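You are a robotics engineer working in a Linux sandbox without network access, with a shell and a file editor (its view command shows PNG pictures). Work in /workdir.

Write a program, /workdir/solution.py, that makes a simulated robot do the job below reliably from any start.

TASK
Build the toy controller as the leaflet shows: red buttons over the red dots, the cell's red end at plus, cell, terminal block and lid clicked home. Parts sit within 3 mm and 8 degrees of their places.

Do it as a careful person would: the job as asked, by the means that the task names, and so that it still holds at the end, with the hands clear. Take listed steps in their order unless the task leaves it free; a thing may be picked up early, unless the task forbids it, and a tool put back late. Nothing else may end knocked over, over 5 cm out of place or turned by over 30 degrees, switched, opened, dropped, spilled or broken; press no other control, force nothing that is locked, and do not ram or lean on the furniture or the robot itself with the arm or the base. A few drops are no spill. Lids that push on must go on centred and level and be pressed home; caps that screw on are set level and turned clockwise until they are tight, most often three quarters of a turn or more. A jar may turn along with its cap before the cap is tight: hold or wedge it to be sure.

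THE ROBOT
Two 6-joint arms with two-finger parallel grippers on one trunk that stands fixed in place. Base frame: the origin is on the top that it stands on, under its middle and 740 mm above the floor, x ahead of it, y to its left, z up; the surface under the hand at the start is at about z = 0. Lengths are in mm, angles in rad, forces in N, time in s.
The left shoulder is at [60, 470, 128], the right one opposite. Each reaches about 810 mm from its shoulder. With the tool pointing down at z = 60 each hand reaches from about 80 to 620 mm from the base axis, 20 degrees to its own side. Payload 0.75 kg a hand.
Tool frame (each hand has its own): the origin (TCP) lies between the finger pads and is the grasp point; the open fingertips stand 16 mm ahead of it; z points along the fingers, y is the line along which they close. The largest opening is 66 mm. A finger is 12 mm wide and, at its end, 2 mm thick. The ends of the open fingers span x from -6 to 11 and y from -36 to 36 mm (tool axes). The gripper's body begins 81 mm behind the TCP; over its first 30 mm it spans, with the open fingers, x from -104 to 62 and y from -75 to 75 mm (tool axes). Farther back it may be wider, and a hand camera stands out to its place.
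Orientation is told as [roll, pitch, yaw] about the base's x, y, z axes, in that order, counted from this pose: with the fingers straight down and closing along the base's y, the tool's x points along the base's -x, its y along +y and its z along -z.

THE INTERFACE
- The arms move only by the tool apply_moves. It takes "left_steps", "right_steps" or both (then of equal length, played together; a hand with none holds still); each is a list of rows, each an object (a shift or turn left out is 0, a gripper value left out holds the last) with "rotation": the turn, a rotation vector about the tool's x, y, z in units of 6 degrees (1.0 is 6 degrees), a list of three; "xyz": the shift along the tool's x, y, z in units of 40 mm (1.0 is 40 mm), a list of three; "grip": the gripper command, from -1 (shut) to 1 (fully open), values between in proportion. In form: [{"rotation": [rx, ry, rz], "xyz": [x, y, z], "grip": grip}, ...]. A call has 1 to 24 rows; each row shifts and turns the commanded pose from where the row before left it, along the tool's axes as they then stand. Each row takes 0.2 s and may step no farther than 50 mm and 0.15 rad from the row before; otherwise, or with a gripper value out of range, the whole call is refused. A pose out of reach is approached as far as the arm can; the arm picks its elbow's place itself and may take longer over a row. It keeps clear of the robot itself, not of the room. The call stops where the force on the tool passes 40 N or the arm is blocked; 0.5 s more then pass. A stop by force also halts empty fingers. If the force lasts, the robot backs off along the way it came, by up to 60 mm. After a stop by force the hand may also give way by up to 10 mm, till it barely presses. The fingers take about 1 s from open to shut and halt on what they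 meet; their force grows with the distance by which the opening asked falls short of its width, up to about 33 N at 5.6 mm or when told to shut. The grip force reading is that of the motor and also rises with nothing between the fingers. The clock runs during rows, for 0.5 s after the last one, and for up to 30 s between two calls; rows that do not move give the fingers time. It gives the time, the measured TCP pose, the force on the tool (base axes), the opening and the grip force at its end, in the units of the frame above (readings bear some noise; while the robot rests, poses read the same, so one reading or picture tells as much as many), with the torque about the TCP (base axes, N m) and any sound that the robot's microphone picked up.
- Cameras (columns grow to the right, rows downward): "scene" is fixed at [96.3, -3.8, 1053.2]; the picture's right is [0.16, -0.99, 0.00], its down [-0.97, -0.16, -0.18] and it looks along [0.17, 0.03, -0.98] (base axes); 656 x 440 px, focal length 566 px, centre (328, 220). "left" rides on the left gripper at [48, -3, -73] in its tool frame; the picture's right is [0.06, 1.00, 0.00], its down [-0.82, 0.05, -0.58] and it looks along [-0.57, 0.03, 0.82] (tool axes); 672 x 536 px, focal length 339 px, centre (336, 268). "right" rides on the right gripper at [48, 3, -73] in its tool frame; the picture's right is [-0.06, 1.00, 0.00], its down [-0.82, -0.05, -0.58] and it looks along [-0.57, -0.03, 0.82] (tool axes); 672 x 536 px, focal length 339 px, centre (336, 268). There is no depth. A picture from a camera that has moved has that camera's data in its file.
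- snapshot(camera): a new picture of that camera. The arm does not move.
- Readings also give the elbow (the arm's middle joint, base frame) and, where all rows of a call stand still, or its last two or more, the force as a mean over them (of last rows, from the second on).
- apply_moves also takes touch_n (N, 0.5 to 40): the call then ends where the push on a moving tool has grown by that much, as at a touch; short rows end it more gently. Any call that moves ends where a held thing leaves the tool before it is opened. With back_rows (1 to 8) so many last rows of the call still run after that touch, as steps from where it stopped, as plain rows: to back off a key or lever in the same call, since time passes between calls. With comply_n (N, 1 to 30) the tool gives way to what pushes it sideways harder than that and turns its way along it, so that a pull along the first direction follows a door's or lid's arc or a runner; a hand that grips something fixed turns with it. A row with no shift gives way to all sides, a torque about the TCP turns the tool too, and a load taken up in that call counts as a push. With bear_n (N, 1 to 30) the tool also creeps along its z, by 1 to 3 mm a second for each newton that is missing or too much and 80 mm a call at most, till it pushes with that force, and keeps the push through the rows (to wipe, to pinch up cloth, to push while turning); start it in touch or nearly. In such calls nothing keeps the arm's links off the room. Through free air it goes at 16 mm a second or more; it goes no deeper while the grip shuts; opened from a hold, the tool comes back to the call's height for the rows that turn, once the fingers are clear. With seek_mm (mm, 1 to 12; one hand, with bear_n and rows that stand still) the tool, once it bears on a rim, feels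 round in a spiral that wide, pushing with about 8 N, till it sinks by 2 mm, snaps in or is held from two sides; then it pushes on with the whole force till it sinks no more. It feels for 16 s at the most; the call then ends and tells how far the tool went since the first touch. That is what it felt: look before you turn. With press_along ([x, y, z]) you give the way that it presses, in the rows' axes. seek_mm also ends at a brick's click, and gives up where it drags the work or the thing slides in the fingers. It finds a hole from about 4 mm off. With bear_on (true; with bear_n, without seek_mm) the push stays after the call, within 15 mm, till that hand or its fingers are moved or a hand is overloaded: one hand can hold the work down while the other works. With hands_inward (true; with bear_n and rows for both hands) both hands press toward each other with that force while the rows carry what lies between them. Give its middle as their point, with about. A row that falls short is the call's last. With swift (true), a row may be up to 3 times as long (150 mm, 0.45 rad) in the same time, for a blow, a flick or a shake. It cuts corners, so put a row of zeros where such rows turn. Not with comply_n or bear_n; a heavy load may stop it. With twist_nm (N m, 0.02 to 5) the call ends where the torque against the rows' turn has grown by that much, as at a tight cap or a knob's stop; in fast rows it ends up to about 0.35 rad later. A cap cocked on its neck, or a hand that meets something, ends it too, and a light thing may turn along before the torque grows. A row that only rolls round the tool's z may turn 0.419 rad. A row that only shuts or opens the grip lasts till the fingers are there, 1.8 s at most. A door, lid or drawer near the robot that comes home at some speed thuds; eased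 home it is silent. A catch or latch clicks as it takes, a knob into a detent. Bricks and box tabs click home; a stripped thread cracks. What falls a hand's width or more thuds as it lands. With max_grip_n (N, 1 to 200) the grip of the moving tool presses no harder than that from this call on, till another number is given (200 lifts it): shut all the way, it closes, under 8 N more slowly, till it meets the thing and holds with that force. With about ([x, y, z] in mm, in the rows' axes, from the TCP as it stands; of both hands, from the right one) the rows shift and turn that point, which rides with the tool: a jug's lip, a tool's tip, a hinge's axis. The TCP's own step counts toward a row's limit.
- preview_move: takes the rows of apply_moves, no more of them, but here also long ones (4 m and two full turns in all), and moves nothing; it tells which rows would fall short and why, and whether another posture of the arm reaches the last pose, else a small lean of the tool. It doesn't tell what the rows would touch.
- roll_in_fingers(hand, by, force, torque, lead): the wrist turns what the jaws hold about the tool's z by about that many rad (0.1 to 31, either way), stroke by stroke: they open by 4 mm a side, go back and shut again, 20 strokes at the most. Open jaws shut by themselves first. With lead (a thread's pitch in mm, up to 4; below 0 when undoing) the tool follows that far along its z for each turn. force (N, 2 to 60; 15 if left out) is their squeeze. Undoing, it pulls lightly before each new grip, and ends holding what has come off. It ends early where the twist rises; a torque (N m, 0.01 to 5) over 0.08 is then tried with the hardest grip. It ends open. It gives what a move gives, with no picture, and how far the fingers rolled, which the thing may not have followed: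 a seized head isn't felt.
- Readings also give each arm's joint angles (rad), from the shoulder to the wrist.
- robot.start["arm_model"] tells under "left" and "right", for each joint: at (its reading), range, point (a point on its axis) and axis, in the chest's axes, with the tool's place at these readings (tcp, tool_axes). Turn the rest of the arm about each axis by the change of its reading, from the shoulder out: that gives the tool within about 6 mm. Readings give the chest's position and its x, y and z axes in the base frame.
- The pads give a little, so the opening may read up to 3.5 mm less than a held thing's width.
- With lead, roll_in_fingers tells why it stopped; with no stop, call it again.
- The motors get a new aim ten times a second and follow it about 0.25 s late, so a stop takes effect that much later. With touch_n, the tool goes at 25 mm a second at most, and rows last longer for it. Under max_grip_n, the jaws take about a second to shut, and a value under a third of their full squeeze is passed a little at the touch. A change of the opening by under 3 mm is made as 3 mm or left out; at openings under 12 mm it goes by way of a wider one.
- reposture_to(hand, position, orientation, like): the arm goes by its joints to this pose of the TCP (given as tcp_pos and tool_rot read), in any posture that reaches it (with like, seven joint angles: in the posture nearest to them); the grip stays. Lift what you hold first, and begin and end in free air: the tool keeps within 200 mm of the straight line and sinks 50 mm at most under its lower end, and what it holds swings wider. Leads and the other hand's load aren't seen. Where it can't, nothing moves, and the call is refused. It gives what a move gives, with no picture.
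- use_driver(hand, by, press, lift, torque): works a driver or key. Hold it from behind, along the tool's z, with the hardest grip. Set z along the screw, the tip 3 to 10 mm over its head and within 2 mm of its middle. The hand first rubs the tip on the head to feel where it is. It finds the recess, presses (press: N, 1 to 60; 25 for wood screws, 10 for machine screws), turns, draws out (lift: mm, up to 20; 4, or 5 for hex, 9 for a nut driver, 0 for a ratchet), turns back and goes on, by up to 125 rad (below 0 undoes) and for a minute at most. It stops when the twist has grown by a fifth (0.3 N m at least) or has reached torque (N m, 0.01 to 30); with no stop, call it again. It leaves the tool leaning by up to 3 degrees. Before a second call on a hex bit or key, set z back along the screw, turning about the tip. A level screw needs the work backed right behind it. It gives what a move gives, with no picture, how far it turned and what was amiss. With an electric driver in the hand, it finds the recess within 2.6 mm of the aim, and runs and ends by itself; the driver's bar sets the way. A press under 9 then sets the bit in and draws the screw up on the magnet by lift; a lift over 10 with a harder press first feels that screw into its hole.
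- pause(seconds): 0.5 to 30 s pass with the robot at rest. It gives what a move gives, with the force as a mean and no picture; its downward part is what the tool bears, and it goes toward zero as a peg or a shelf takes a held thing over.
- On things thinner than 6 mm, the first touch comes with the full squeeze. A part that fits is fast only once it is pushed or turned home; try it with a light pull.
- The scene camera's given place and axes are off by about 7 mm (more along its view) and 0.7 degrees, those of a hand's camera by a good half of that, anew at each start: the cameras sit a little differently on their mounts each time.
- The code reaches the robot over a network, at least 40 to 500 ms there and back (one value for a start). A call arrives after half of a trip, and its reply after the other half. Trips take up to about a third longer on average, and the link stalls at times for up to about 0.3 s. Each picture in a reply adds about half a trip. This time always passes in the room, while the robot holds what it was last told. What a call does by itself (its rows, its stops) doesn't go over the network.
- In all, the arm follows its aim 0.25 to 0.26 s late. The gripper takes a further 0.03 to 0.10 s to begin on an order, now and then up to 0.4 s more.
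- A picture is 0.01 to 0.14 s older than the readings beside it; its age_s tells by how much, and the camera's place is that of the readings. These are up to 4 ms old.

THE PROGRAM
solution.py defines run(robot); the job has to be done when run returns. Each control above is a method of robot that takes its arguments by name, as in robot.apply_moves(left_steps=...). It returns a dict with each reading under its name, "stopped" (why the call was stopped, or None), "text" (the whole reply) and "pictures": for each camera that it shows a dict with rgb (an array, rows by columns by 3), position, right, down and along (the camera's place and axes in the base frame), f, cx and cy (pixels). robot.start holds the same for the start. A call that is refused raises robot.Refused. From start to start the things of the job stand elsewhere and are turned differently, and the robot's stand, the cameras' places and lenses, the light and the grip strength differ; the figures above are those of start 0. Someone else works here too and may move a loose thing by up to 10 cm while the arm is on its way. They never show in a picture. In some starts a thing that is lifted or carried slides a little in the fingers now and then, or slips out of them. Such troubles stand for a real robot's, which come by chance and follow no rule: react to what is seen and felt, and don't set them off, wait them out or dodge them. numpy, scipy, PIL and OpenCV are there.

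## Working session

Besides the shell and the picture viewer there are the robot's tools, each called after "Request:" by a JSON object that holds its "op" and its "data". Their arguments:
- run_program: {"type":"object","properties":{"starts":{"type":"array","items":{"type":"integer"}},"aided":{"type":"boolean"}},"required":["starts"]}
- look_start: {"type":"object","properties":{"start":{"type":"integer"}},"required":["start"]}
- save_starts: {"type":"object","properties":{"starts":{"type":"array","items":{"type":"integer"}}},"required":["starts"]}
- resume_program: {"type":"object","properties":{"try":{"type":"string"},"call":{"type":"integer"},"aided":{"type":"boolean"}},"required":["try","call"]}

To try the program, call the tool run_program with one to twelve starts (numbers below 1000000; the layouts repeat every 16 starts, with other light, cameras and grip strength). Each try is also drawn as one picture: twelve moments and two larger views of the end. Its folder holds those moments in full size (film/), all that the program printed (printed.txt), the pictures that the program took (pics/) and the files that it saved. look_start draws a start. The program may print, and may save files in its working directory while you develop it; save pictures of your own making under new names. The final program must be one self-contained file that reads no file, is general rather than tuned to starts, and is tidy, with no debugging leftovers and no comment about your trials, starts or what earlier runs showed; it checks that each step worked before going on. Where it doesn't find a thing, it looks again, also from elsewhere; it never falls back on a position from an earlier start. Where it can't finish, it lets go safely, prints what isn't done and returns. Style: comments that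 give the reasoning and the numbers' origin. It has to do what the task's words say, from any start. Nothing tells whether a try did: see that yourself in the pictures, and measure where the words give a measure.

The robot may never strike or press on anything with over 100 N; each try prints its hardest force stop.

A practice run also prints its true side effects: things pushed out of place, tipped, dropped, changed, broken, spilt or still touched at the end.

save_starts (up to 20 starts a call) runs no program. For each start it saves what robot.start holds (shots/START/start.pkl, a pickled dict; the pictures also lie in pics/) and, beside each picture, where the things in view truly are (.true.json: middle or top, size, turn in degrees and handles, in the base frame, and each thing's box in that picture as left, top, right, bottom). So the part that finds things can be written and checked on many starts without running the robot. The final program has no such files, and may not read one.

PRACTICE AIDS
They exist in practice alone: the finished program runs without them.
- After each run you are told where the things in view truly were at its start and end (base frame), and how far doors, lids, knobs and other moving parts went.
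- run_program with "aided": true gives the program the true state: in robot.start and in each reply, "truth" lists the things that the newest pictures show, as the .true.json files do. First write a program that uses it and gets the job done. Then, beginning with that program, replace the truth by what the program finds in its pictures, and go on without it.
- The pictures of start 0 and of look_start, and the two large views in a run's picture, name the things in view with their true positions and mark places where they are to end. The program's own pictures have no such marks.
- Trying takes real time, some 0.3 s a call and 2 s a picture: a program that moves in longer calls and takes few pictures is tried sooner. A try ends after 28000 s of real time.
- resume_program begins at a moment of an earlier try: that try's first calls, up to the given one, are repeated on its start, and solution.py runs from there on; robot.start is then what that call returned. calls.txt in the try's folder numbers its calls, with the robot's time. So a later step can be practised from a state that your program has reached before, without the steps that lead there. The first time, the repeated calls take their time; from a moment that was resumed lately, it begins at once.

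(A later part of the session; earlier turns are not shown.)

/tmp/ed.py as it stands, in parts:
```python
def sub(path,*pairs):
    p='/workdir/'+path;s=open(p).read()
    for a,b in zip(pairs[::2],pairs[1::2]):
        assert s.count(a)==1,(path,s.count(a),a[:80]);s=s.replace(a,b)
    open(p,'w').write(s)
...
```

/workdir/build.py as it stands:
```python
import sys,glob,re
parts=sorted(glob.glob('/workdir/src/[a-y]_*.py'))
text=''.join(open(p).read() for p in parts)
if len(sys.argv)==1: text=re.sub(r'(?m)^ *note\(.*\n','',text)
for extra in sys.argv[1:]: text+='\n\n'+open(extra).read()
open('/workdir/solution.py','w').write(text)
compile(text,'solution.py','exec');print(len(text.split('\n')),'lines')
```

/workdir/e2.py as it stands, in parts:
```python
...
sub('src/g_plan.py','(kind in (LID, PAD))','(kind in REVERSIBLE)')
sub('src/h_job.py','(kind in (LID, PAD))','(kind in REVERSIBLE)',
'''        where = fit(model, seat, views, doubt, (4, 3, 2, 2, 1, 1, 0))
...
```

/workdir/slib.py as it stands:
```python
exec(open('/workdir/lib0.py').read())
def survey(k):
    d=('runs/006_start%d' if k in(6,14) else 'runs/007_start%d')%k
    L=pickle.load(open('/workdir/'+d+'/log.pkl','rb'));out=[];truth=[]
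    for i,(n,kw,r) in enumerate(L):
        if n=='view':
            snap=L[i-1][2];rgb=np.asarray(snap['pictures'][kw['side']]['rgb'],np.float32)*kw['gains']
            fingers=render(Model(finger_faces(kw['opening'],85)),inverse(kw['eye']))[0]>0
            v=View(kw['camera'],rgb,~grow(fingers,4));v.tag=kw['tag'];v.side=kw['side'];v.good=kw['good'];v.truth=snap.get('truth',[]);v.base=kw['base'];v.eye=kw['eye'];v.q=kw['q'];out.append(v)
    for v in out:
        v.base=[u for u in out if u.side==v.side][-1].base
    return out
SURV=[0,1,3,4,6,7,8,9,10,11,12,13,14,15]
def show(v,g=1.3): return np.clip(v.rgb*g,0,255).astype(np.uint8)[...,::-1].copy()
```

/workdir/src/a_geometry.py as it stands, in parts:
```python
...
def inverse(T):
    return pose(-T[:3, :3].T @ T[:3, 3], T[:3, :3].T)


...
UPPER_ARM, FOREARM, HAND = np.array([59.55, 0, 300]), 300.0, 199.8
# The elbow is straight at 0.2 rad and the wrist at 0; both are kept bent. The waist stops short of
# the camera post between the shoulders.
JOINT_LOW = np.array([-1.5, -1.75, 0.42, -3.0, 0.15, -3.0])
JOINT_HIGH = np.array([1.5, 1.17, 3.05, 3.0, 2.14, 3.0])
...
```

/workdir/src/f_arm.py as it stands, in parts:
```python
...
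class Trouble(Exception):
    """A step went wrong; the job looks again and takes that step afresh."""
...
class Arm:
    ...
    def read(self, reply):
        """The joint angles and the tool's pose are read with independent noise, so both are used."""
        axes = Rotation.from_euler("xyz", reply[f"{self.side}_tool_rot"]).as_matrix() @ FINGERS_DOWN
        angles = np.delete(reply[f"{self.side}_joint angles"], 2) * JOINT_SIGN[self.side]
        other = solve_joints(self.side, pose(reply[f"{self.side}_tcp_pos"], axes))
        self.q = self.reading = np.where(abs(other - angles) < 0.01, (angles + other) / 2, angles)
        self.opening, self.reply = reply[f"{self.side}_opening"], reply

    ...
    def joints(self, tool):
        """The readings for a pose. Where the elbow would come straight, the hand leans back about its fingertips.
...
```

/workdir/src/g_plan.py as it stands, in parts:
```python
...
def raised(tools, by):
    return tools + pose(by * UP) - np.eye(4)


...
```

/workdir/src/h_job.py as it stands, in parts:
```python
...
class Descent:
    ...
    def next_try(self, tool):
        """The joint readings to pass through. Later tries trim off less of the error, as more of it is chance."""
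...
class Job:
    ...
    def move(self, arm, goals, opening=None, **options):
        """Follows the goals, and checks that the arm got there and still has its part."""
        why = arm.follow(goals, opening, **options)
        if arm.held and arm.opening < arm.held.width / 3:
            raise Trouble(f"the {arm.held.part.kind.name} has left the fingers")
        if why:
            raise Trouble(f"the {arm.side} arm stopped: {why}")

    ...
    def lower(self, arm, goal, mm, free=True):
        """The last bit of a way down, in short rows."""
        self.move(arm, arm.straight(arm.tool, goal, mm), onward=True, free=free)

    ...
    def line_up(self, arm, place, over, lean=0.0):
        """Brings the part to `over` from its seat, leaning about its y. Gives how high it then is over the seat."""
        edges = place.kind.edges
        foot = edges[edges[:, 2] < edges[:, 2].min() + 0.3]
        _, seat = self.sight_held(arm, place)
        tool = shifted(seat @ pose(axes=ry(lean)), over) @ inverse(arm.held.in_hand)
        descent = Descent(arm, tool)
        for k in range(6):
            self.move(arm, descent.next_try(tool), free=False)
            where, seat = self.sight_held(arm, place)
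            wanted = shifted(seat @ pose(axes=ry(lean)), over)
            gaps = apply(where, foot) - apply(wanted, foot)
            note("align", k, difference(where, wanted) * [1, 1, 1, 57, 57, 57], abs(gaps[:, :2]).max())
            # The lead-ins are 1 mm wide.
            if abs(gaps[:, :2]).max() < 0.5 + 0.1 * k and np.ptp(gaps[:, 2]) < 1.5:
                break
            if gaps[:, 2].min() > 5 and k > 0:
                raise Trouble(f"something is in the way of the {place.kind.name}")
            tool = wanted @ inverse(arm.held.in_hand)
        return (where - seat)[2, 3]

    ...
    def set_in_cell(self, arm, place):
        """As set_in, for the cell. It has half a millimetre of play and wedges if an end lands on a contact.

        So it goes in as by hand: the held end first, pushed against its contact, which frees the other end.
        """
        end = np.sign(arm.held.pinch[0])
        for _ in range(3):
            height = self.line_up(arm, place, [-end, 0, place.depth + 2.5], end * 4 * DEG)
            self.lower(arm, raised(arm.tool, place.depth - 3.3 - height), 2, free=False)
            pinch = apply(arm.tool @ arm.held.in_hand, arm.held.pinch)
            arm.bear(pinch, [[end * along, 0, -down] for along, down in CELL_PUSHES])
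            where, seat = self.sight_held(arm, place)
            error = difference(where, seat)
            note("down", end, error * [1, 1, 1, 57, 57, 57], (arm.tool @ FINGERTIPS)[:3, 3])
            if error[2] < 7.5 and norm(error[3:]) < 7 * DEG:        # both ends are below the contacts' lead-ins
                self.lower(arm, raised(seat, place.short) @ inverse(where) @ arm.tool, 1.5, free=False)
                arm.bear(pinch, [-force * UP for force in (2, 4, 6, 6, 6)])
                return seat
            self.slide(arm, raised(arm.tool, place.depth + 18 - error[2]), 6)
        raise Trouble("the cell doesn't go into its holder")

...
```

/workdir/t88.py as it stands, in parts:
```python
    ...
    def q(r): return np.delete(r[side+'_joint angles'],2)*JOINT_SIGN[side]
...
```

```bash
cd /workdir; cat src/f_arm.py src/g_plan.py
```

```text
# ----------------------------------------------------------------------------- one arm

class Trouble(Exception):
    """A step went wrong; the job looks again and takes that step afresh."""


# A picture that makes no sense ends in one of the numerical errors, and is dealt with in the same way.
MISHAPS = Trouble, ValueError, IndexError, np.linalg.LinAlgError, cv2.error


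def between(a, b, share):
    return nudged(a, share * difference(b, a))


def rows_needed(a, b, mm, rad):
    step = difference(b, a)
    return max(1, int(np.ceil(max(norm(step[:3]) / mm, norm(step[3:]) / rad))))


class Link:
    """The robot's controls, with refusals turned into trouble and the clicks that it hears counted."""

    def __init__(self, robot):
        self.robot, self.start, self.clicks = robot, robot.start, 0

    def call(self, control, **arguments):
        try:
            reply = getattr(self.robot, control)(**arguments)
        except self.robot.Refused as refusal:
            raise Trouble(f"the robot refused a move: {refusal}") from None
        self.clicks += any(sound in str(reply.get("heard")) for sound in ("snap", "click"))
        return reply


# How far each joint's aim must lie beyond its reading for each N mm that it is to press with (rad).
JOINT_GIVE = np.array([10, 4.3, 4.3, 12, 10, 45]) / 1e6


class Arm:
    """Moves one hand to true poses, allowing for its joints' friction, and takes its pictures."""

    def __init__(self, link, side):
        self.link, self.side = link, side
        self.calibration = Calibration(side)
        self.gains = np.ones(3, np.float32)
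        self.held = None
        self.read(link.start)
        self.aim, self.heading, self.in_step = self.q, np.zeros(6), False
        # Each joint comes to rest off its aim by: bias + give * load - friction * way it last went.
        # These are typical values for this kind of arm; every free move refines them.
        self.lag_terms = np.c_[[0, 1, 1.5, 0, 0, 0], [0, 2.5, 2.4, 0, 2.3, 0], [5, 11, 8.8, 2.2, 3, 4.8]] / 1000
        self.lag_doubt = np.array([np.diag([0.003, 0.001, 0.3 * friction]) ** 2 for friction in self.lag_terms[:, 2]])

    def read(self, reply):
        """The joint angles and the tool's pose are read with independent noise, so both are used."""
        axes = Rotation.from_euler("xyz", reply[f"{self.side}_tool_rot"]).as_matrix() @ FINGERS_DOWN
        angles = np.delete(reply[f"{self.side}_joint angles"], 2) * JOINT_SIGN[self.side]
        other = solve_joints(self.side, pose(reply[f"{self.side}_tcp_pos"], axes))
        self.q = self.reading = np.where(abs(other - angles) < 0.01, (angles + other) / 2, angles)
        self.opening, self.reply = reply[f"{self.side}_opening"], reply

    @property
    def tool(self):
        return self.calibration.tool(self.q)

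    def lag_features(self, q, heading):
        return np.c_[np.ones(6), joint_loads(self.side, q), -heading]

    def lag(self, q, heading):
        return (self.lag_terms * self.lag_features(q, heading)).sum(1)

    def learn_lag(self, joints):
        """A Kalman step on the lag of these joints; stick-slip scatters each by about 2 mrad."""
        features, surprise = self.lag_features(self.q, self.heading), self.q - self.aim - self.lag(self.q, self.heading)
        for j in np.nonzero(joints)[0]:
            spread = self.lag_doubt[j] @ features[j]
            gain = spread / (features[j] @ spread + 0.002 ** 2)
            self.lag_terms[j] += gain * surprise[j]
            self.lag_doubt[j] -= np.outer(gain, spread)

    def jump(self, q):
        """Goes to an absolute aim, which also tells us again what the robot's own aim is."""
        heading = np.sign(q - self.q)
        aim = q - self.lag(q, heading)
        T = chain(self.side, aim)[0]
        self.read(self.link.call("reposture_to", hand=self.side, position=T[:3, 3].tolist(),
                                 orientation=Rotation.from_matrix(T[:3, :3] @ FINGERS_DOWN).as_euler("xyz").tolist(),
                                 like=np.insert(aim * JOINT_SIGN[self.side], 2, 0).tolist()))
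        self.aim, self.heading, self.in_step = aim, heading, not self.reply["stopped"]

    def play(self, aims, opening=None):
        """Sends the rows that lead from the present aim through these. Gives why they stopped short, or None."""
        rows, corners = [], [chain(self.side, aim)[0] for aim in [self.aim] + aims]
        for a, b in zip(corners, corners[1:]):
            n = rows_needed(a, b, 49, 0.148)        # a row may step 50 mm and 0.15 rad
            for k in range(n):
                step = inverse(between(a, b, k / n)) @ between(a, b, (k + 1) / n)
                rows.append({"xyz": (step[:3, 3] / 40).tolist(),
                             "rotation": (rotvec(step[:3, :3]) / (6 * DEG)).tolist()})
        if opening is not None:
            rows[0]["grip"] = grip_value(opening)
        for k in range(0, len(rows), 24):
            self.read(self.link.call("apply_moves", **{f"{self.side}_steps": rows[k:k + 24]}))
            short = [words for words in ("out of reach", "would meet") if words in self.reply["text"]]
            if self.reply["stopped"] or short:
                self.aim, self.heading, self.in_step = self.q, np.zeros(6), False
                return self.reply["stopped"] or short[0]
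        self.aim = aims[-1]
        return None

    def follow(self, goals, opening=None, onward=False, free=True):
        """Passes through these joint readings, one a row. Gives why it stopped short, or None.

        `onward` is for a short move that goes on from the last one, and `free` for one that touches nothing.
        """
        if not self.in_step:
            with contextlib.suppress(Trouble):
                self.jump(self.q)
        start, q, heading, aims = self.q, self.q, self.heading, []
        # What the lag's model missed stays much the same while a joint goes on a little the same way.
        unexplained = onward * (start - self.aim - self.lag(start, heading))
        for goal in goals:
            moves = abs(goal - q) > 0.0007
            heading, q = np.where(moves, np.sign(goal - q), heading), np.where(moves, goal, q)
            unexplained = unexplained * (heading == self.heading)
            aims.append(q - self.lag(q, heading) - unexplained * np.exp(-((q - start) / 0.1) ** 2))
        why = self.play(aims, opening)
        if not why:
            self.heading = heading
            if self.in_step and free:
                self.learn_lag((abs(q - start) > 0.01) & (abs(self.q - q) < 0.02))
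        return why

    def bear(self, point, forces):
        """Presses at a point with these forces (N), one a row, and lets up again.

        The soft joints act as springs, so an aim beyond the touch sets the force and its direction.
        The robot's own bear_n only sets the downward part, and shoves sideways half as hard.
        """
        _, axes, at = chain(self.side, self.q)
        base = self.calibration.base
        bends = JOINT_GIVE * (np.array(forces) @ base[:3, :3] @ np.cross(axes, apply(inverse(base), point) - at).T)
        friction = self.lag_terms[:, 2] * (np.clip(bends / 0.002, -1, 1) - self.heading)
        start = self.aim
        if not self.play(list(start + bends + friction)):
            self.play([start])

    def joints(self, tool):
        """The readings for a pose. Where the elbow would come straight, the hand leans back about its fingertips.

        So the fingers keep to their way in any case, above all when they rise out of the housing.
        """
        tips = (tool @ FINGERTIPS)[:3, 3]
        axis = unit(np.cross(apply(self.calibration.base, SHOULDER[self.side]) - tips, tool[:3, 2]))
        for lean in np.arange(80) / 2 * DEG:
            q = self.calibration.joints(pose(tips, rot(lean * axis)) @ shifted(tool, -tips))
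            if q[2] > JOINT_LOW[2] - 0.06:
                return q
        raise Trouble("a pose is out of reach")

    def straight(self, start, goal, mm):
        n = rows_needed(start, goal, mm, 0.11)
        return [self.joints(between(start, goal, (k + 1) / n)) for k in range(n)]

    def grip(self, opening):
        self.read(self.link.call("apply_moves", **{f"{self.side}_steps": [{"grip": grip_value(opening)}]}))

    def find_fingertips(self, pictures):
        """Corrects the camera's mount. In the mean of several pictures only the fingers stay sharp."""
        nominal = NOMINAL_EYE[self.side]
        self.calibration.mount = shifted(nominal, -fingertip_shift(np.mean(pictures, 0, np.float32), nominal))
        self.calibration.set(self.calibration.errors)

    def look(self):
        """Takes a picture. If it shows the grid, that gives the camera's pose and adds to the calibration."""
        picture = self.link.call("snapshot", camera=self.side)["pictures"][self.side]
        told = pose(picture["position"], np.c_[picture["right"], picture["down"], picture["along"]])
        told = solve_joints(self.side, told @ inverse(NOMINAL_EYE[self.side]))
        reading = np.where(abs(told - self.reading) < 0.01, (told + self.reading) / 2, self.reading)
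        rgb = np.asarray(picture["rgb"], np.float32)
        camera, doubt = self.calibration.predict(reading)
        fingers = render(Model(finger_faces(self.opening, 85)), inverse(self.calibration.eye))[0] > 0
        usable = ~grow(fingers, 4)
        mat = bare_mat(rgb, ~grow(fingers, 10), camera, min(doubt, 30))
        if mat.sum() > 4000:
            self.gains = MAT_COLOUR / np.maximum(np.median(rgb[mat], 0), 10)
        found = camera_from_grid(rgb, ~grow(~mat, 3), camera, doubt > 2)
        rgb, self.q = rgb * self.gains, reading
        if found:
            measured, covariance = found
            if doubt > 4:       # the readings can't yet tell one square from the next
                shift = squares_off(rgb, measured)
            else:
                shift = np.round((camera[:3, 3] - measured[:3, 3]) / GRID_PITCH) * GRID_PITCH * [1, 1, 0]
            if shift is not None and norm(measured[:3, 3] + shift - camera[:3, 3]) < 5 + 3 * doubt:
                self.calibration.learn(reading, shifted(measured, shift), covariance)
                camera = self.calibration.weighed(reading, shifted(measured, shift), covariance)
                self.q = self.joints(camera @ inverse(self.calibration.eye))
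        view = View(camera, rgb, usable)
        view.doubt = self.calibration.predict(reading)[1]
        return view


def grip_value(opening):
    return float(np.clip(2 * opening / WIDE_OPEN - 1, -1, 1))


# ----------------------------------------------------------------------------- room for the hand

def finger_points():
    """Points on both fingers: their place with the jaws shut, and their share of the way out."""
    points = []
    for back in (0, 3, 7, 12, 18, 25, 33, 42, 52, 64, 78):
        x0, x1, thick = finger_section(TIP - back)
        for x, s in itertools.product(np.linspace(x0, x1, 4 if back < 20 else 3), (-1, 1)):
            points += [(x, s * thick, TIP - back, s, 1), (x, s * thick / 2, TIP - back, s, 0.5)]
            if back < 10:
                points.append((x, s * 1.5, TIP - back, s, 0))
    return np.array(points, np.float32)


FINGER_POINTS = finger_points()
# The underside of the gripper's body with the camera, and its sides up toward the wrist.
BODY_POINTS = np.array(
    [(x, y, -81) for x in np.linspace(-104, 30, 9) for y in np.linspace(-75, 75, 9) if x > -50 or abs(y) < 60]
    + [(x, y, z) for x in (46, 62) for y in (-25, 0, 25) for z in (-78, -111)]
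    + [(x, y, z) for x, y in ((-104, 0), (60, 0), (0, -75), (0, 75)) for z in (-111, -150, -220)], np.float32)
# The hand camera's lines of sight to what the fingers hold.
SIGHT_POINTS = np.array([(3.5 + 44.5 * k, y * (1 - k), 12 - 85 * k)
                         for k in np.arange(0.2, 1, 0.03) for y in (-8, 8)], np.float32)
GAP = 4.5           # between each open finger and the part; the hand arrives within about 2 mm
TIGHT_GAP = 1.8     # for a part that lies close to something


class Room:
    """Heights of all that the hand must keep clear of, widened for the fingers and for the body."""

    def __init__(self, heights, margin=1):
        self.heights, self.for_fingers, self.for_body = heights, widen(heights, margin), widen(heights, margin + 9)

    def over(self, tools, points, heights):
        """For each pose, the least height of its points over the map."""
        placed = points @ tools[:, :3, :3].astype(np.float32).swapaxes(1, 2) + tools[:, None, :3, 3].astype(np.float32)
        return (placed[..., 2] - height_at(heights, placed)).min(1)

    def clearance(self, tools, widths, gap=GAP):
        """How far each tool pose may sink before it touches; the body is given 7 mm more."""
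        fingers = np.tile(FINGER_POINTS[:, :3], (len(tools), 1, 1))
        fingers[..., 1] += FINGER_POINTS[:, 3] * (np.reshape(widths, (-1, 1)) / 2 + gap * FINGER_POINTS[:, 4])
        return np.minimum(self.over(tools, fingers, self.for_fingers), self.over(tools, BODY_POINTS, self.for_body) - 7)


def spare_lean(arm, q):
    """How much farther the upper arm may lean back (rad) before its top is within 70 mm of the side wall."""
    to_wall = SIDE_WALL - 70 - abs(apply(arm.calibration.base, SHOULDER[arm.side])[0])
    return q[..., 1] + np.arcsin(np.clip(to_wall / (UPPER_ARM[2] * abs(np.sin(q[..., 0])) + 1), 0, 0.9))


def strain(arm, tools):
    """A cost that grows toward the joints' limits, where the arm is least exact; infinite beyond."""
    q = arm.calibration.rough_joints(tools)
    spare = np.minimum(q - JOINT_LOW, JOINT_HIGH - q)
    spare[..., 1] = np.minimum(spare[..., 1], spare_lean(arm, q))
    spare = np.nan_to_num(spare, nan=-1)
    cost = np.exp(-abs(spare) / [0.1, 0.1, 0.2, 0.1, 0.05, 0.15]) @ [1, 1, 2, 1, 1, 1]
    straight_wrist = 3 * np.exp(-abs(q[..., 4]) / 0.2)
    return np.where((spare > 0).all(-1), cost + straight_wrist, np.inf)


def raised(tools, by):
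    return tools + pose(by * UP) - np.eye(4)


# ----------------------------------------------------------------------------- grasps
# Costs only rank the choices. One unit is a marked drawback, such as a joint at its limit.

class Grasps:
    """The ways to hold a kind of part: tool poses in the part's frame, with widths and costs."""

    def __init__(self, pairs):
        """A pair of faces is (frame, width along y, half length, half height, widest angle of the hand to z)."""
        rows = []
        for frame, width, half_x, half_z, widest in pairs:
            angles = np.arange(-widest, min(widest + 1, 180), 10) * DEG
            face = np.array([(x, 0, z) for x in np.arange(0.5 - half_x, half_x)
                             for z in np.arange(0.5 - half_z, half_z)])
            slides = (0, -0.4 * half_x, 0.4 * half_x) if half_x > 10 else (0,)
            for angle, turn, depth, slide in itertools.product(angles, (0, np.pi), (-1.5, 0, 1.5, 3, 4.5), slides):
                tool = pose([slide, 0, 0], ry(angle) @ rz(turn)) @ pose([-TIP_MIDDLE, 0, depth - TIP])
                x, _, z = apply(inverse(tool), face).T
                # The fingers must have a hold on 15 mm2 even if they come 1.5 mm short.
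                held = (z < TIP - 1.5) & (x > finger_section(z)[0]) & (x < finger_section(z)[1])
                if held.sum() >= 15:
                    cost = 22 / held.sum() + 0.05 * abs(face[held, 0].mean()) + 0.03 * abs(slide) + 0.004 * width
                    rows.append((frame @ tool, width, cost))
        self.tools, self.widths, self.costs = (np.array(column) for column in zip(*rows))


ACROSS, LENGTHWISE, FROM_TOP = np.eye(4), pose(axes=rz(QUARTER)), pose(axes=rx(QUARTER))
# Round things touch the fingers along a line, taken as a strip 4 mm wide. No finger goes on a button.
# The cell is held near an end: if that end meets its contact, it has no lever to turn the cell in the fingers.
# A pad's stem can be reached only from its end.
GRASPS = {SWITCH: Grasps([(ACROSS, 9.7, 14, 8, 180), (LENGTHWISE, 27.8, 5, 8, 180),
                          (shifted(FROM_TOP, [-7, 0, 0]), 15.8, 7, 5, 180)]),
          TERMINAL: Grasps([(ACROSS, 10.8, 11, 7.5, 180), (LENGTHWISE, 21.8, 5.5, 7.5, 180),
                            (FROM_TOP, 14.8, 11, 5.5, 180)]),
          PAD: Grasps([(ACROSS, 13, 11, 4, 180), (LENGTHWISE, 22, 6.5, 4, 180),
                       (shifted(FROM_TOP, -6 * UP), 20, 5, 2, 180), (shifted(LENGTHWISE, -11 * UP), 10, 2, 5, 20)]),
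          CELL: Grasps([(pose([x, 0, 0]), 14, 8, 2, 180) for x in (-15, 15)]),
          LID: Grasps([(pose([0, 0, 7.25], rz(k * 15 * DEG)), 21.8, 2, 7, 180) for k in range(12)])}
HOVER = 45.0        # from this high the camera sees a part clear of the open fingers
STOP_COST, TIGHT_COST = 1.5, 2.5
# How a part may be put down on the way, and the extra cost where it is apt to topple or roll.
PUT_DOWN = {SWITCH: zip(ON_ANY_FACE, (0, 0, 0, 1, 1)), TERMINAL: zip(ON_ANY_FACE, (0, 0, 0, 1, 1, 0)),
            PAD: [(rx(QUARTER), 0), (rx(-QUARTER), 0), (rx(np.pi), 0), (np.eye(3), 3)], CELL: [(np.eye(3), 3)], LID: []}
PUT_DOWN = {kind: list(ways) for kind, ways in PUT_DOWN.items()}


def grasp_costs(kind, poses, arms, room, tilt_weight, gap=GAP):
    """cost[pose, arm, grasp] of having the hand on a part that lies at one of these poses."""
    grasps = GRASPS[kind]
    costs = np.full((len(poses), len(arms), len(grasps.tools)), np.inf)
    for row, where in zip(costs, poses):
        tools = where @ grasps.tools
        tilt = np.arccos(np.clip(-tools[:, 2, 2], -1, 1))
        # Leaning more than this, the hand's body comes down to the table.
        few = np.nonzero((tilt < 56 * DEG) & (abs(tools[:, 2, 1]) < 0.65))[0]
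        reach = np.array([np.maximum(strain(arm, tools[few]), strain(arm, raised(tools[few], HOVER))) for arm in arms])
        reached = np.isfinite(reach).any(0)
        few, reach = few[reached], reach[:, reached]
        if len(few):
            clear = room.clearance(tools[few], grasps.widths[few], gap)
            cost = tilt_weight * (tilt[few] / (40 * DEG)) ** 2 + 3 * np.exp(-np.maximum(clear, -5) / 1.2)
            cost += 2.5 * (room.over(tools[few], SIGHT_POINTS, room.heights) < 0)
            row[:, few] = reach + np.where(clear > -1, cost + 2 * abs(tools[few, 2, 1]), np.inf)
    return costs


def free_spots(room, part):
    """Bare, level spots for putting a part down: some near it, some before the housing for both hands.

    A disc of 27 mm holds any part but the lid, with the open fingers beside it.
    """
    spots = [(x, -112) for x in range(-105, 106, 35)]
    spots += sorted(itertools.product((-300, -255, -210, -165, 160, 210, 260, 300), (-45, 20, 90, 130)),
                    key=lambda spot: norm(spot - (part.where[:2, 3] + [0, 30]) / 2))
    disc = np.array(list(itertools.product(range(-26, 27, 2), repeat=2)))
    disc = disc[norm(disc) < 27]
    level = [(*spot, height_at(room.heights, np.array(spot))) for spot in spots
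             if np.ptp(height_at(room.heights, spot + disc)) < 0.5]
    return [spot for spot in level if spot[1] < MAT_Y[0]] + [spot for spot in level if spot[1] > MAT_Y[0]][:4]


def stops_for(part, room):
    """The poses in which a part may be put down, and their extra costs."""
    kind = part.kind
    ways = [(pose([x, y, z - (kind.edges @ rest[2]).min()], rz(k * 30 * DEG) @ rest), cost)
            for x, y, z in free_spots(room, part) for rest, cost in PUT_DOWN[kind] for k in range(12)]
    return [stop for stop, _ in ways], np.array([cost for _, cost in ways])


class Plan:
    """The next carry of a part: with which arm and grasp, and to which pose (a place's, or a stop's)."""

    def __init__(self, cost, part, arm, grasp, gap, place, goal):
        self.cost, self.part, self.arm, self.gap, self.place, self.goal = cost, part, arm, gap, place, goal
        self.grasp, self.tool, self.width = grasp, GRASPS[part.kind].tools[grasp], GRASPS[part.kind].widths[grasp]


def plan_carry(part, places, arms, room, with_stops):
    """The cheapest way to any of the places: straight there, or by stops that turn the part or hand it over."""
    kind = part.kind
    goals = [(place, way) for place in places for way in place.ways]
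    at_rims = np.array([raised(place.seat, place.depth) for place, _ in goals])
    blocked = room.over(at_rims, kind.edges, room.heights) < -3
    roomy, tight = (grasp_costs(kind, [part.where], arms, room, 0.3, gap)[0] for gap in (GAP, TIGHT_GAP))
    taking = np.minimum(roomy, tight + TIGHT_COST) + GRASPS[kind].costs + part.grudge(arms)
    fitting = grasp_costs(kind, [way for _, way in goals], arms, room, 1.2)
    fitting[blocked] = np.inf
    onward, targets = fitting, goals
    stops, extra = stops_for(part, room) if with_stops else ([], None)
    if stops:
        at_stops = grasp_costs(kind, stops, arms, room, 0.3)
        for _ in range(3):      # each round allows for one stop more
            rest_of_way = (at_stops + GRASPS[kind].costs + onward.min(0)).min((1, 2)) + extra + STOP_COST
            onward = np.concatenate([fitting, at_stops + rest_of_way[:, None, None]])
        targets = goals + [(None, stop) for stop in stops]
    total = taking + onward
    # A part that lies askew in the housing sits in the fingers less surely than one taken from level ground.
    total[:len(goals)] += 4 * part.on_the_work
    target, arm, grasp = np.unravel_index(total.argmin(), total.shape)
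    gap = GAP if roomy[arm, grasp] < tight[arm, grasp] + TIGHT_COST else TIGHT_GAP
    return Plan(total.min(), part, arms[arm], grasp, gap, *targets[target])


# ----------------------------------------------------------------------------- the places

class Place:
    """Where a part belongs. Its underside meets the rim `depth` over its seat; it is let go `short` of it."""

    def __init__(self, name, kind, seat, depth, short=0.0, clicks=False):
        self.name, self.kind, self.seat, self.depth, self.short, self.clicks = name, kind, seat, depth, short, clicks
        self.turns = [np.eye(4)] + [pose(axes=rz(np.pi))] * (kind in REVERSIBLE)
        self.ways = [raised(seat, short) @ turn for turn in self.turns]


LID_SEAT = pose([0, 0, WALL_TOP + 2])
BUTTON_TOP = FLOOR + 18.4
SIDES = ["left"] * 4 + ["right"] * 4
SWITCH_PLACES = [Place(f"{side} switch {k % 4 + 1}", SWITCH, arm @ pose([23, 0, FLOOR + 7.9]), POCKET_TOP - FLOOR)
                 for k, (side, arm) in enumerate(zip(SIDES, ARMS_OF_CROSSES))]
PAD_PLACES = [Place(f"{side} key pad {k % 4 + 1}", PAD, arm @ pose([30, 0, BUTTON_TOP + 16], rz(QUARTER)), 9.8, 1.5)
              for k, (side, arm) in enumerate(zip(SIDES, ARMS_OF_CROSSES))]
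# The leaflet's steps. The cell is let go early, since the fingers would meet the rails of its holder.
# A step that comes again is checked once more, after the work beside it.
STEPS = [[Place("cell", CELL, pose([0, -24, FLOOR + 7]), 12.6, 3.0, clicks=True)],
         [Place("terminal block", TERMINAL, pose([0, 24, FLOOR + 7.4]), 5.0, clicks=True)],
         SWITCH_PLACES[:4], SWITCH_PLACES[4:], SWITCH_PLACES[:4],
         [Place("lid", LID, LID_SEAT, LID_HEIGHT - 2, clicks=True)], PAD_PLACES[:4], PAD_PLACES[4:], PAD_PLACES[:4]]
PLACES = list(dict.fromkeys(itertools.chain(*STEPS)))
```

```bash
cd /workdir; cp -r src src_ctx11
cat > /tmp/e.py <<'EOF'
exec(open('/workdir/ed.py').read())
sub('src/a_geometry.py',
"""# The elbow is straight at 0.2 rad and the wrist at 0; both are kept bent. The waist stops short of
# the camera post between the shoulders.
JOINT_LOW = np.array([-1.5, -1.75, 0.42,""",
"""# The elbow is straight at 0.2 rad and the wrist at 0; both are kept bent, the elbow by enough to leave
# 12 mm of reach for corrections. The waist stops short of the camera post between the shoulders.
JOINT_LOW = np.array([-1.5, -1.75, 0.6,""")
sub('src/f_arm.py',"if q[2] > JOINT_LOW[2] - 0.06:","if q[2] > JOINT_LOW[2] - 0.1:")
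sub('src/h_job.py',
"""        for k in range(6):
            self.move(arm, descent.next_try(tool), free=False)
""",
"""        for k in range(6):
            if not arm.calibration.joints(tool)[2] > JOINT_LOW[2] - 0.05:
                raise Trouble(f"the {place.kind.name} has turned too far in the fingers")
            self.move(arm, descent.next_try(tool), free=False)
""",
"""                self.lower(arm, raised(seat, place.short) @ inverse(where) @ arm.tool, 1.5, free=False)
""",
"""                # Levelling, the hand aims at the very seat: if it rose at all, a tight cell would lift the housing.
                self.lower(arm, seat @ inverse(where) @ arm.tool, 1.5, free=False)
""")
EOF
python3 /tmp/e.py; cat dev/cellonly.py dev/run.py dev/logger.py; cat t88.py; cat show.sh; python3 build.py dev/logger.py dev/run.py dev/cellonly.py
```

```text
WALL=900
STEPS[:]=STEPS[:1]
class Cap(BaseException): pass
WALL,TROUBLES,T0,COUNT=4200,10,time.time(),[0]
def note(*a):
    print(*[round(float(x),2) if isinstance(x,(float,np.floating)) else x for x in a])
    if a[0]=='TROUBLE':
        COUNT[0]+=1
        if not isinstance(a[1],Trouble): traceback.print_exc();traceback.print_exc(file=_out)
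    if a[0] in('PLAN','TROUBLE') and (COUNT[0]>TROUBLES or time.time()-T0>WALL): raise Cap()
_look=Arm.look
def look(self):
    n=len(self.calibration.sightings);pred=self.calibration.predict(self.reading)[0];v=_look(self);good=len(self.calibration.sightings)>n
    print('   look #%d'%sum(e[0]=='snapshot' for e in LOG),self.side,'grid' if good else 'NOGRID',difference(v.camera,pred)[:3],'call',sum(e[0] not in('view','start') for e in LOG),'cpu %.0f'%time.process_time())
    LOG.append(('view',dict(side=self.side,tag=('look',),camera=v.camera,gains=self.gains,good=good,opening=self.opening,eye=self.calibration.eye,base=self.calibration.base,q=self.q,held=self.held and (self.held.part.kind.name,self.held.in_hand)),{}))
    if len(LOG)%40<2: save_log()
    return v
Arm.look=look
_read=Arm.read
def read(self,reply):
    odd=[l for l in reply['text'].split('\n') if not l.startswith(('left_','right_','chest','t:','left joints','right joints'))]
    if odd and reply.get('t',0)>0: print('   TEXT',' | '.join(odd)[:250])
    _read(self,reply)
Arm.read=read
import os
START=int(os.getcwd().split('start')[-1]) if 'start' in os.getcwd() else -1
_run=run
import resource
def run(robot):
    try: _run(Spy(robot))
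    except Cap: _print('CAPPED')
    except Exception: traceback.print_exc();traceback.print_exc(file=_out)
    save_log();print('END');_print('wall %.0f cpu %.0f troubles %d rss %d'%(time.time()-T0,time.process_time(),COUNT[0],resource.getrusage(0).ru_maxrss//1024))
import pickle,time,traceback
np.set_printoptions(suppress=True,linewidth=200,precision=2)
LOG=[]
class Spy:
    def __init__(s,robot): s._r=robot;s.start=robot.start;s.Refused=robot.Refused;LOG.append(('start',{},{a:b for a,b in robot.start.items() if a!='pictures'}))
    def __getattr__(s,name):
        def call(**k):
            r=getattr(s._r,name)(**k);LOG.append((name,k,{a:b for a,b in r.items() if a!='pictures'}));return r
        return call
def save_log():
    pickle.dump(LOG,open('light.pkl','wb'))
_out=open('debug.txt','w',buffering=1);_print=print
def print(*a,**k): _print(*a,**k,file=_out)
exec(open('tl.py').read())
import re
np.set_printoptions(suppress=True,precision=1,linewidth=200)
for d in sorted(glob.glob('runs/02[01235]_*')):
    d=d[5:];L,V=loadlog(d);call=None;last=None
    for l in open('runs/%s/debug.txt'%d):
        m=re.match(r'   look #(\d+) (\w+).* call (\d+)',l)
        if m: call,side=int(m[3]),m[2]
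        m=re.match(r'down (-?1.0) \[(.*?)\]',l)
        if m: last=(call,side,np.array(m[2].split(),float))
        if l.startswith('RESULT cell'): break
    if not last: continue
    C=[e for e in L if e[0] not in('view','start')];call,side,err=last
    def q(r): return np.delete(r[side+'_joint angles'],2)*JOINT_SIGN[side]
    tips=[(NOMINAL_BASE@chain(side,q(C[k][2]))[0]@FINGERTIPS)[:3,3] for k in (call-2,call-2,call,call+1,call+2)]
    want=3-err[2]+15*np.sin(-err[4]*DEG)*1
    print(d,'elbow %.2f->%.2f'%(q(C[call-2][2])[2],q(C[call][2])[2]),'err z %.1f tilt %.1f want %.1f'%(err[2],err[4],want),'lower',tips[2]-tips[0],'bear %.1f %.1f'%(tips[3][2]-tips[2][2],tips[4][2]-tips[2][2]))
#!/bin/bash
# show.sh run from to
grep -v "^   look" runs/$1/debug.txt | sed -n "$2,$3p" | sed -E 's/ +/ /g; s/\[ /[/g; s/ \]/]/g' | cut -c1-${4:-170}
2298 lines
```

```bash
cd /workdir; cat src/d_calibration.py; cat t22.py
```

```text
# ----------------------------------------------------------------------------- calibration

# The hand cameras' nominal places on the tools, as the start's readings give them.
NOMINAL_EYE = {"left": pose([47.78, -2.59, -73.84], Rotation.from_matrix(
                   [[0.0607, -0.8166, -0.574], [0.9982, 0.0498, 0.0346], [0.0003, -0.5751, 0.8181]]).as_matrix()),
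               "right": pose([47.68, 2.74, -73.41], Rotation.from_matrix(
                   [[-0.0589, -0.8167, -0.574], [0.9983, -0.0483, -0.0337], [-0.0002, -0.575, 0.8181]]).as_matrix())}
# The robot faces the mat from about 290 mm; the pictures settle where it really stands.
NOMINAL_BASE = pose([-40, -290, 0], rz(np.pi / 2))


def cross_matrix(v):
    return np.cross(np.eye(3), v)


def fingertip_shift(rgb, eye):
    """How far the open fingertips lie from where the camera at `eye` expects them (tool axes).

    The mount may be off by several mm, so shifts of up to 12 mm are tried, in ever finer steps.
    """
    light = np.log(blur(rgb.sum(2), 1) + 12)
    ends = []
    for s in (-1, 1):
        def corner(back, side, thick):
            section = finger_section(TIP - back)
            return section[side], s * (WIDE_OPEN / 2 + thick * section[2]), TIP - back
        # The three edges that form each fingertip's outline.
        ends += [(corner(0, 0, 0), corner(0, 1, 0)), (corner(0, 0, 0), corner(20, 0, 0)),
                 (corner(0, 1, 1), corner(20, 1, 1))]
    ends = np.repeat(np.array(ends), 8, 0)
    points = ends[:, 0] + np.tile(np.linspace(0.15, 0.85, 8), 6)[:, None] * (ends[:, 1] - ends[:, 0])
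    across = (project(eye, ends[:, 1]) - project(eye, ends[:, 0]))[:, ::-1] * [1, -1]
    core = project(eye, points * [0, 1.05, 0] + [TIP_MIDDLE, 0, TIP - 10])
    outward = across * (np.sign(((project(eye, points) - core) * across).sum(1)) / norm(across))[:, None]
    best = np.zeros(3)
    for step, n in ((0.8, 15), (0.2, 6), (0.05, 5)):
        shifts = best + step * np.array(list(itertools.product(range(-n, n + 1), repeat=3)))
        pixels, gap = project(eye, points + shifts[:, None]), outward * max(1, 2 * step)
        best = shifts[np.argmax(np.tanh((sample(light, pixels + gap) - sample(light, pixels - gap)) / 0.6).sum(1))]
    return best


class Calibration:
    """Where a tool and its camera truly are for given joint readings, learnt from all its pictures.

    The unknowns are the joints' zeros, their give per N m, the base's pose and the camera's mount.
    """
    # How far each may be off (mm, rad), in that order. The task tells of 2 to 6 degrees at the hand,
    # which is mostly the wrist's; the robot's stand varies most along the mat.
    SPREAD = np.r_[0.006, 0.01, 0.01, 0.05, 0.05, 0.05, [0.001] * 3, [0.005] * 3,
                   60, 30, 4, 0.01, 0.01, 0.06, 0.4, 0.4, 0.6, [0.007] * 3]
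    READING_NOISE = 0.0007      # the scatter of a joint's reading (rad)

    def __init__(self, side):
        self.side, self.sightings = side, []
        self.mount = NOMINAL_EYE[side]
        self.set(np.zeros(24))
        self.covariance = np.diag(self.SPREAD ** 2)

    def set(self, errors):
        self.errors = errors
        self.base = nudged(NOMINAL_BASE, errors[12:18])
        self.eye = nudged(np.eye(4), errors[18:]) @ self.mount

    def joint_errors(self, q):
        return self.errors[:6] + self.errors[6:12] * joint_loads(self.side, q)

    def tool(self, q):
        return self.base @ chain(self.side, q + self.joint_errors(q))[0]

    def rough_joints(self, tools):
        """Readings for many tool poses at once, leaving out the slight give of the joints."""
        return solve_joints(self.side, inverse(self.base) @ tools) - self.errors[:6]

    def joints(self, tool):
        q = self.rough_joints(tool)
        return q - self.errors[6:12] * joint_loads(self.side, q)

    def linearised(self, q):
        """The camera's pose, and the nudge that each unknown gives it."""
        loads = joint_loads(self.side, q)
        tool, axes, at = chain(self.side, q + self.errors[:6] + self.errors[6:12] * loads)
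        tool, axes, at = self.base @ tool, axes @ self.base[:3, :3].T, apply(self.base, at)
        camera = tool @ self.eye
        by_joints = np.vstack([np.cross(axes, camera[:3, 3] - at).T, axes.T])
        by_base, by_mount = np.eye(6), np.eye(6)
        by_base[:3, 3:] = -cross_matrix(camera[:3, 3] - self.base[:3, 3])
        by_mount[:3, 3:] = -cross_matrix(self.eye[:3, 3])
        return camera, np.hstack([by_joints, by_joints * loads, by_base, np.kron(np.eye(2), tool[:3, :3]) @ by_mount])

    def predict(self, q):
        """The camera's pose and how uncertain its place is (mm)."""
        camera, J = self.linearised(q)
        return camera, np.sqrt(np.trace(J[:3] @ self.covariance @ J[:3].T))

    def weighed(self, q, camera, covariance):
        """The pose between a sighted one and the predicted one. A small patch of grid leaves much open."""
        expected, J = self.linearised(q)
        spread = self.READING_NOISE ** 2 * J[:, :6] @ J[:, :6].T + np.diag([0.3] * 3 + [0.0015] * 3) ** 2
        return nudged(expected, spread @ np.linalg.solve(spread + covariance, difference(camera, expected)))

    def learn(self, q, camera, covariance):
        self.sightings.append((q, camera, covariance + np.diag([0.1] * 3 + [0.0004] * 3) ** 2))
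        early = len(self.sightings) < 8
        for _ in range(4 if early else 1):
            H = np.diag(self.SPREAD ** -2)
            g = -H @ self.errors
            for q, camera, covariance in self.sightings:
                expected, J = self.linearised(q)
                weight = np.linalg.inv(covariance + self.READING_NOISE ** 2 * J[:, :6] @ J[:, :6].T)
                miss = difference(camera, expected)
                if not early:       # a stray sighting must not spoil the rest
                    weight = weight / (1 + miss @ weight @ miss / 60)
                H, g = H + J.T @ weight @ J, g + J.T @ weight @ miss
            self.covariance = np.linalg.inv(H)
            self.set(self.errors + self.covariance @ g)


def squares_off(rgb, camera):
    """By how many whole squares the camera is misplaced. Four of the housing's red dots must agree."""
    red = (rgb[..., 0] > 1.55 * rgb[..., 1]) & (rgb[..., 0] > 1.4 * rgb[..., 2]) & (rgb[..., 0] > 50)
    _, _, stats, middles = cv2.connectedComponentsWithStats(red.view(np.uint8))
    middles = middles[1:][stats[1:, cv2.CC_STAT_AREA] >= 8]
    if len(middles) < 4:
        return None
    gaps = (DOTS[:, None] - on_plane(camera, middles + 0.5, FLOOR)).reshape(-1, 3)
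    squares = np.round(gaps / GRID_PITCH) * GRID_PITCH + 0.0
    shifts, votes = np.unique(squares[norm(gaps - squares) < 2], axis=0, return_counts=True)
    return shifts[np.argmax(votes)] if len(votes) and votes.max() >= 4 else None
exec(open('slib.py').read())
class FakeArm:
    def __init__(s,side,base): s.side=side;s.calibration=Calibration(side);s.calibration.base=base
KINDS={K.name:K for K in(CELL,TERMINAL,SWITCH,LID,PAD)}
def load(k):
    V=survey(k);arms=[FakeArm(h,[v for v in V if v.side==h][0].base) for h in('left','right')]
    sc=Scene();sc.base=arms[0].calibration.base;sc.parts=[Part(KINDS[n],w) for n,w in pickle.load(open('v/scene%d.pkl'%k,'rb'))];sc.cloth_votes,sc.leaflet_feet=pickle.load(open('v/surr%d.pkl'%k,'rb'))
    sc.leaflet_feet=[f[1] if np.ndim(f) else f for f in sc.leaflet_feet]
    return sc,arms
def tilt(T): return int(round(np.arccos(np.clip(-T[2,2],-1,1))/DEG))
def simulate(k):
    sc,arms=load(k);out=[];t0=time.process_time()
    for step in STEPS:
        places=[p for p in step if not any(q.place is p for q in sc.parts)];kind=step[0].kind;n=0
        while places and n<14:
            n+=1;rooms={p:Room(sc.heights(p)) for p in sc.loose(kind)}
            plans=sorted([plan_carry(p,places,arms,rooms[p],False) for p in sc.loose(kind)],key=lambda p:p.cost);plan=plans[0]
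            if plan.cost>2.8:
                cand=sorted(sc.loose(kind),key=lambda p:(grasp_costs(kind,[p.where],arms,rooms[p],.3)[0]+GRASPS[kind].costs).min()+3*(p.where[2,2]<.7)-2*getattr(p,'moved',0))
                plan=min([plan,plan_carry(cand[0],places,arms,rooms[cand[0]],True)],key=lambda p:p.cost)
            if not np.isfinite(plan.cost): out.append('STUCK %s %s'%(kind.name,[p.where[:3,3].round().tolist() for p in sc.loose(kind)]));break
            out.append('%s%s:%s%d/%d%s=%.1f'%(kind.name[0],'' if plan.place else '~',plan.arm.side[0].upper(),tilt(plan.part.where@plan.tool),tilt(plan.goal@plan.tool),('w' if plan.width>20 else 't' if plan.width==15.8 else '')+'!'*(plan.gap<3),plan.cost))
            plan.part.where=plan.goal;plan.part.place=plan.place;plan.part.moved=1
            if plan.place: places.remove(plan.place)
    print(k,'yh %.0f'%inverse(arms[0].calibration.base)[1,3],' '.join(out),'%.0fs'%(time.process_time()-t0),flush=True)
if __name__=='__main__':
    for k in sys.argv[1:]: simulate(int(k))
```

```bash
cd /workdir; export OMP_NUM_THREADS=1 OPENBLAS_NUM_THREADS=1; ls v/scene*.pkl; (timeout 550 python3 t22.py 1 3 8 10 12 0 4 > /tmp/a.txt 2>&1 &) ; timeout 550 python3 t22.py 6 7 9 11 13 14 15 > /tmp/b.txt 2>&1; sleep 5; cat /tmp/a.txt /tmp/b.txt
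```

```text
v/scene0.pkl
v/scene1.pkl
v/scene10.pkl
v/scene11.pkl
v/scene12.pkl
v/scene13.pkl
v/scene14.pkl
v/scene15.pkl
v/scene3.pkl
v/scene4.pkl
v/scene6.pkl
v/scene7.pkl
v/scene8.pkl
v/scene9.pkl
Traceback (most recent call last):
  File "/workdir/t22.py", line 27, in <module>
    for k in sys.argv[1:]: simulate(int(k))
                           ~~~~~~~~^^^^^^^^
  File "/workdir/t22.py", line 17, in simulate
    plans=sorted([plan_carry(p,places,arms,rooms[p],False) for p in sc.loose(kind)],key=lambda p:p.cost);plan=plans[0]
                                                                                                              ~~~~~^^^
IndexError: list index out of range
6 yh 7 c:L0/0=2.1 t~:L40/50w=4.4 t:L0/0=0.9 s:L0/0=0.7 s:L0/0=0.7 s:L0/0=0.7 s:L0/0=0.7 s:L0/0=1.1 s:L0/0=1.4 s:L10/10=1.7 s~:L21/20=4.0 s:R0/0=0.9 l:L20/20w=1.3 k:R10/10w=0.9 k:R20/20=1.1 k:R20/20=1.3 k:R20/20w=1.6 k:R0/0=0.7 k~:R0/0w=5.6 k:R50/40w=3.2 k~:R1/0w=5.7 k:R50/40w=3.3 k~:R10/10=7.0 k:R50/40w=3.4 24s
7 yh -32 c:L0/0=2.3 t~:L10/10=7.1 t~:L40/50w=4.6 t:L10/10=1.2 s:L0/0=0.7 s:L0/0=0.7 s:L0/0=0.8 s:L0/0=0.9 s:L10/10=1.6 s:L20/20=2.5 s~:L10/10=3.0 s:R0/0=0.9 s~:L10/10=3.1 s:R0/0=0.9 l:R10/10w=1.0 k:R0/0w=0.6 k:R10/10=0.7 k:R10/10=0.8 k:R10/10w=1.1 k:R0/0=0.4 k:R10/10=0.6 k~:R50/40w=8.6 k:R50/40w=3.2 k~:R0/0w=5.9 k:R50/40w=3.3 30s
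9 yh -32 c:L0/0=2.3 t~:L40/50w=4.6 t:L10/10=1.2 s:L0/0=0.7 s:L0/0=0.7 s:L0/0=0.8 s:L0/0=0.9 s:L10/10=1.7 s:L20/20=2.5 s~:L10/10=3.1 s:R0/0=1.0 s~:L20/20w=3.3 s:R0/0=0.9 l:R10/10w=1.1 k:R0/0w=0.6 k:R10/10=0.7 k:R10/10=0.8 k:R10/10w=1.0 k:R0/0=0.4 k:R0/0=0.5 k:R0/0=0.5 k:R10/10w=0.8 16s
11 yh 16 c:L0/0=2.1 t~:L0/0=6.4 t~:L40/50w=4.2 t:L0/0=0.8 s:L0/0=0.7 s:L0/0=0.7 s:L0/0=0.7 s:L0/0=0.7 s:L0/0=1.0 s:L0/0=1.3 s:L10/10=1.7 s~:L10/10w=3.3 s:R0/0=0.9 l:L10/10w=1.0 k:R10/10w=0.8 k:R20/20=1.1 k:R20/20=1.2 k:R20/20w=1.5 k:R0/0=0.4 k:R0/0w=0.5 k:R0/0w=0.7 k~:R50/40w=9.4 k:R50/40w=3.6 21s
13 yh -37 c:L0/0=2.3 t~:L0/0=6.8 t~:L40/50w=4.6 t:L10/10=1.2 s:L0/0=0.7 s:L0/0=0.7 s:L0/0=0.8 s:L0/0=0.9 s:L10/10=1.8 s:L20/20=2.6 s~:L10/10=3.1 s:R0/0=0.9 s~:L50/40w=9.0 s~:L40/50w=5.1 s:R0/0=1.0 l:R10/10w=0.9 k:R0/0w=0.6 k:R10/10=0.7 k:R10/10=0.8 k:R10/10w=1.0 k:R0/0w=0.4 k:R0/0=0.5 k:R0/0=0.9 k~:R0/0=10.3 k~:R40/50w=8.0 k:R50/40w=3.4 29s
Traceback (most recent call last):
  File "/workdir/t22.py", line 27, in <module>
    for k in sys.argv[1:]: simulate(int(k))
                           ~~~~~~~~^^^^^^^^
  File "/workdir/t22.py", line 17, in simulate
    plans=sorted([plan_carry(p,places,arms,rooms[p],False) for p in sc.loose(kind)],key=lambda p:p.cost);plan=plans[0]
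                                                                                                              ~~~~~^^^
IndexError: list index out of range
```

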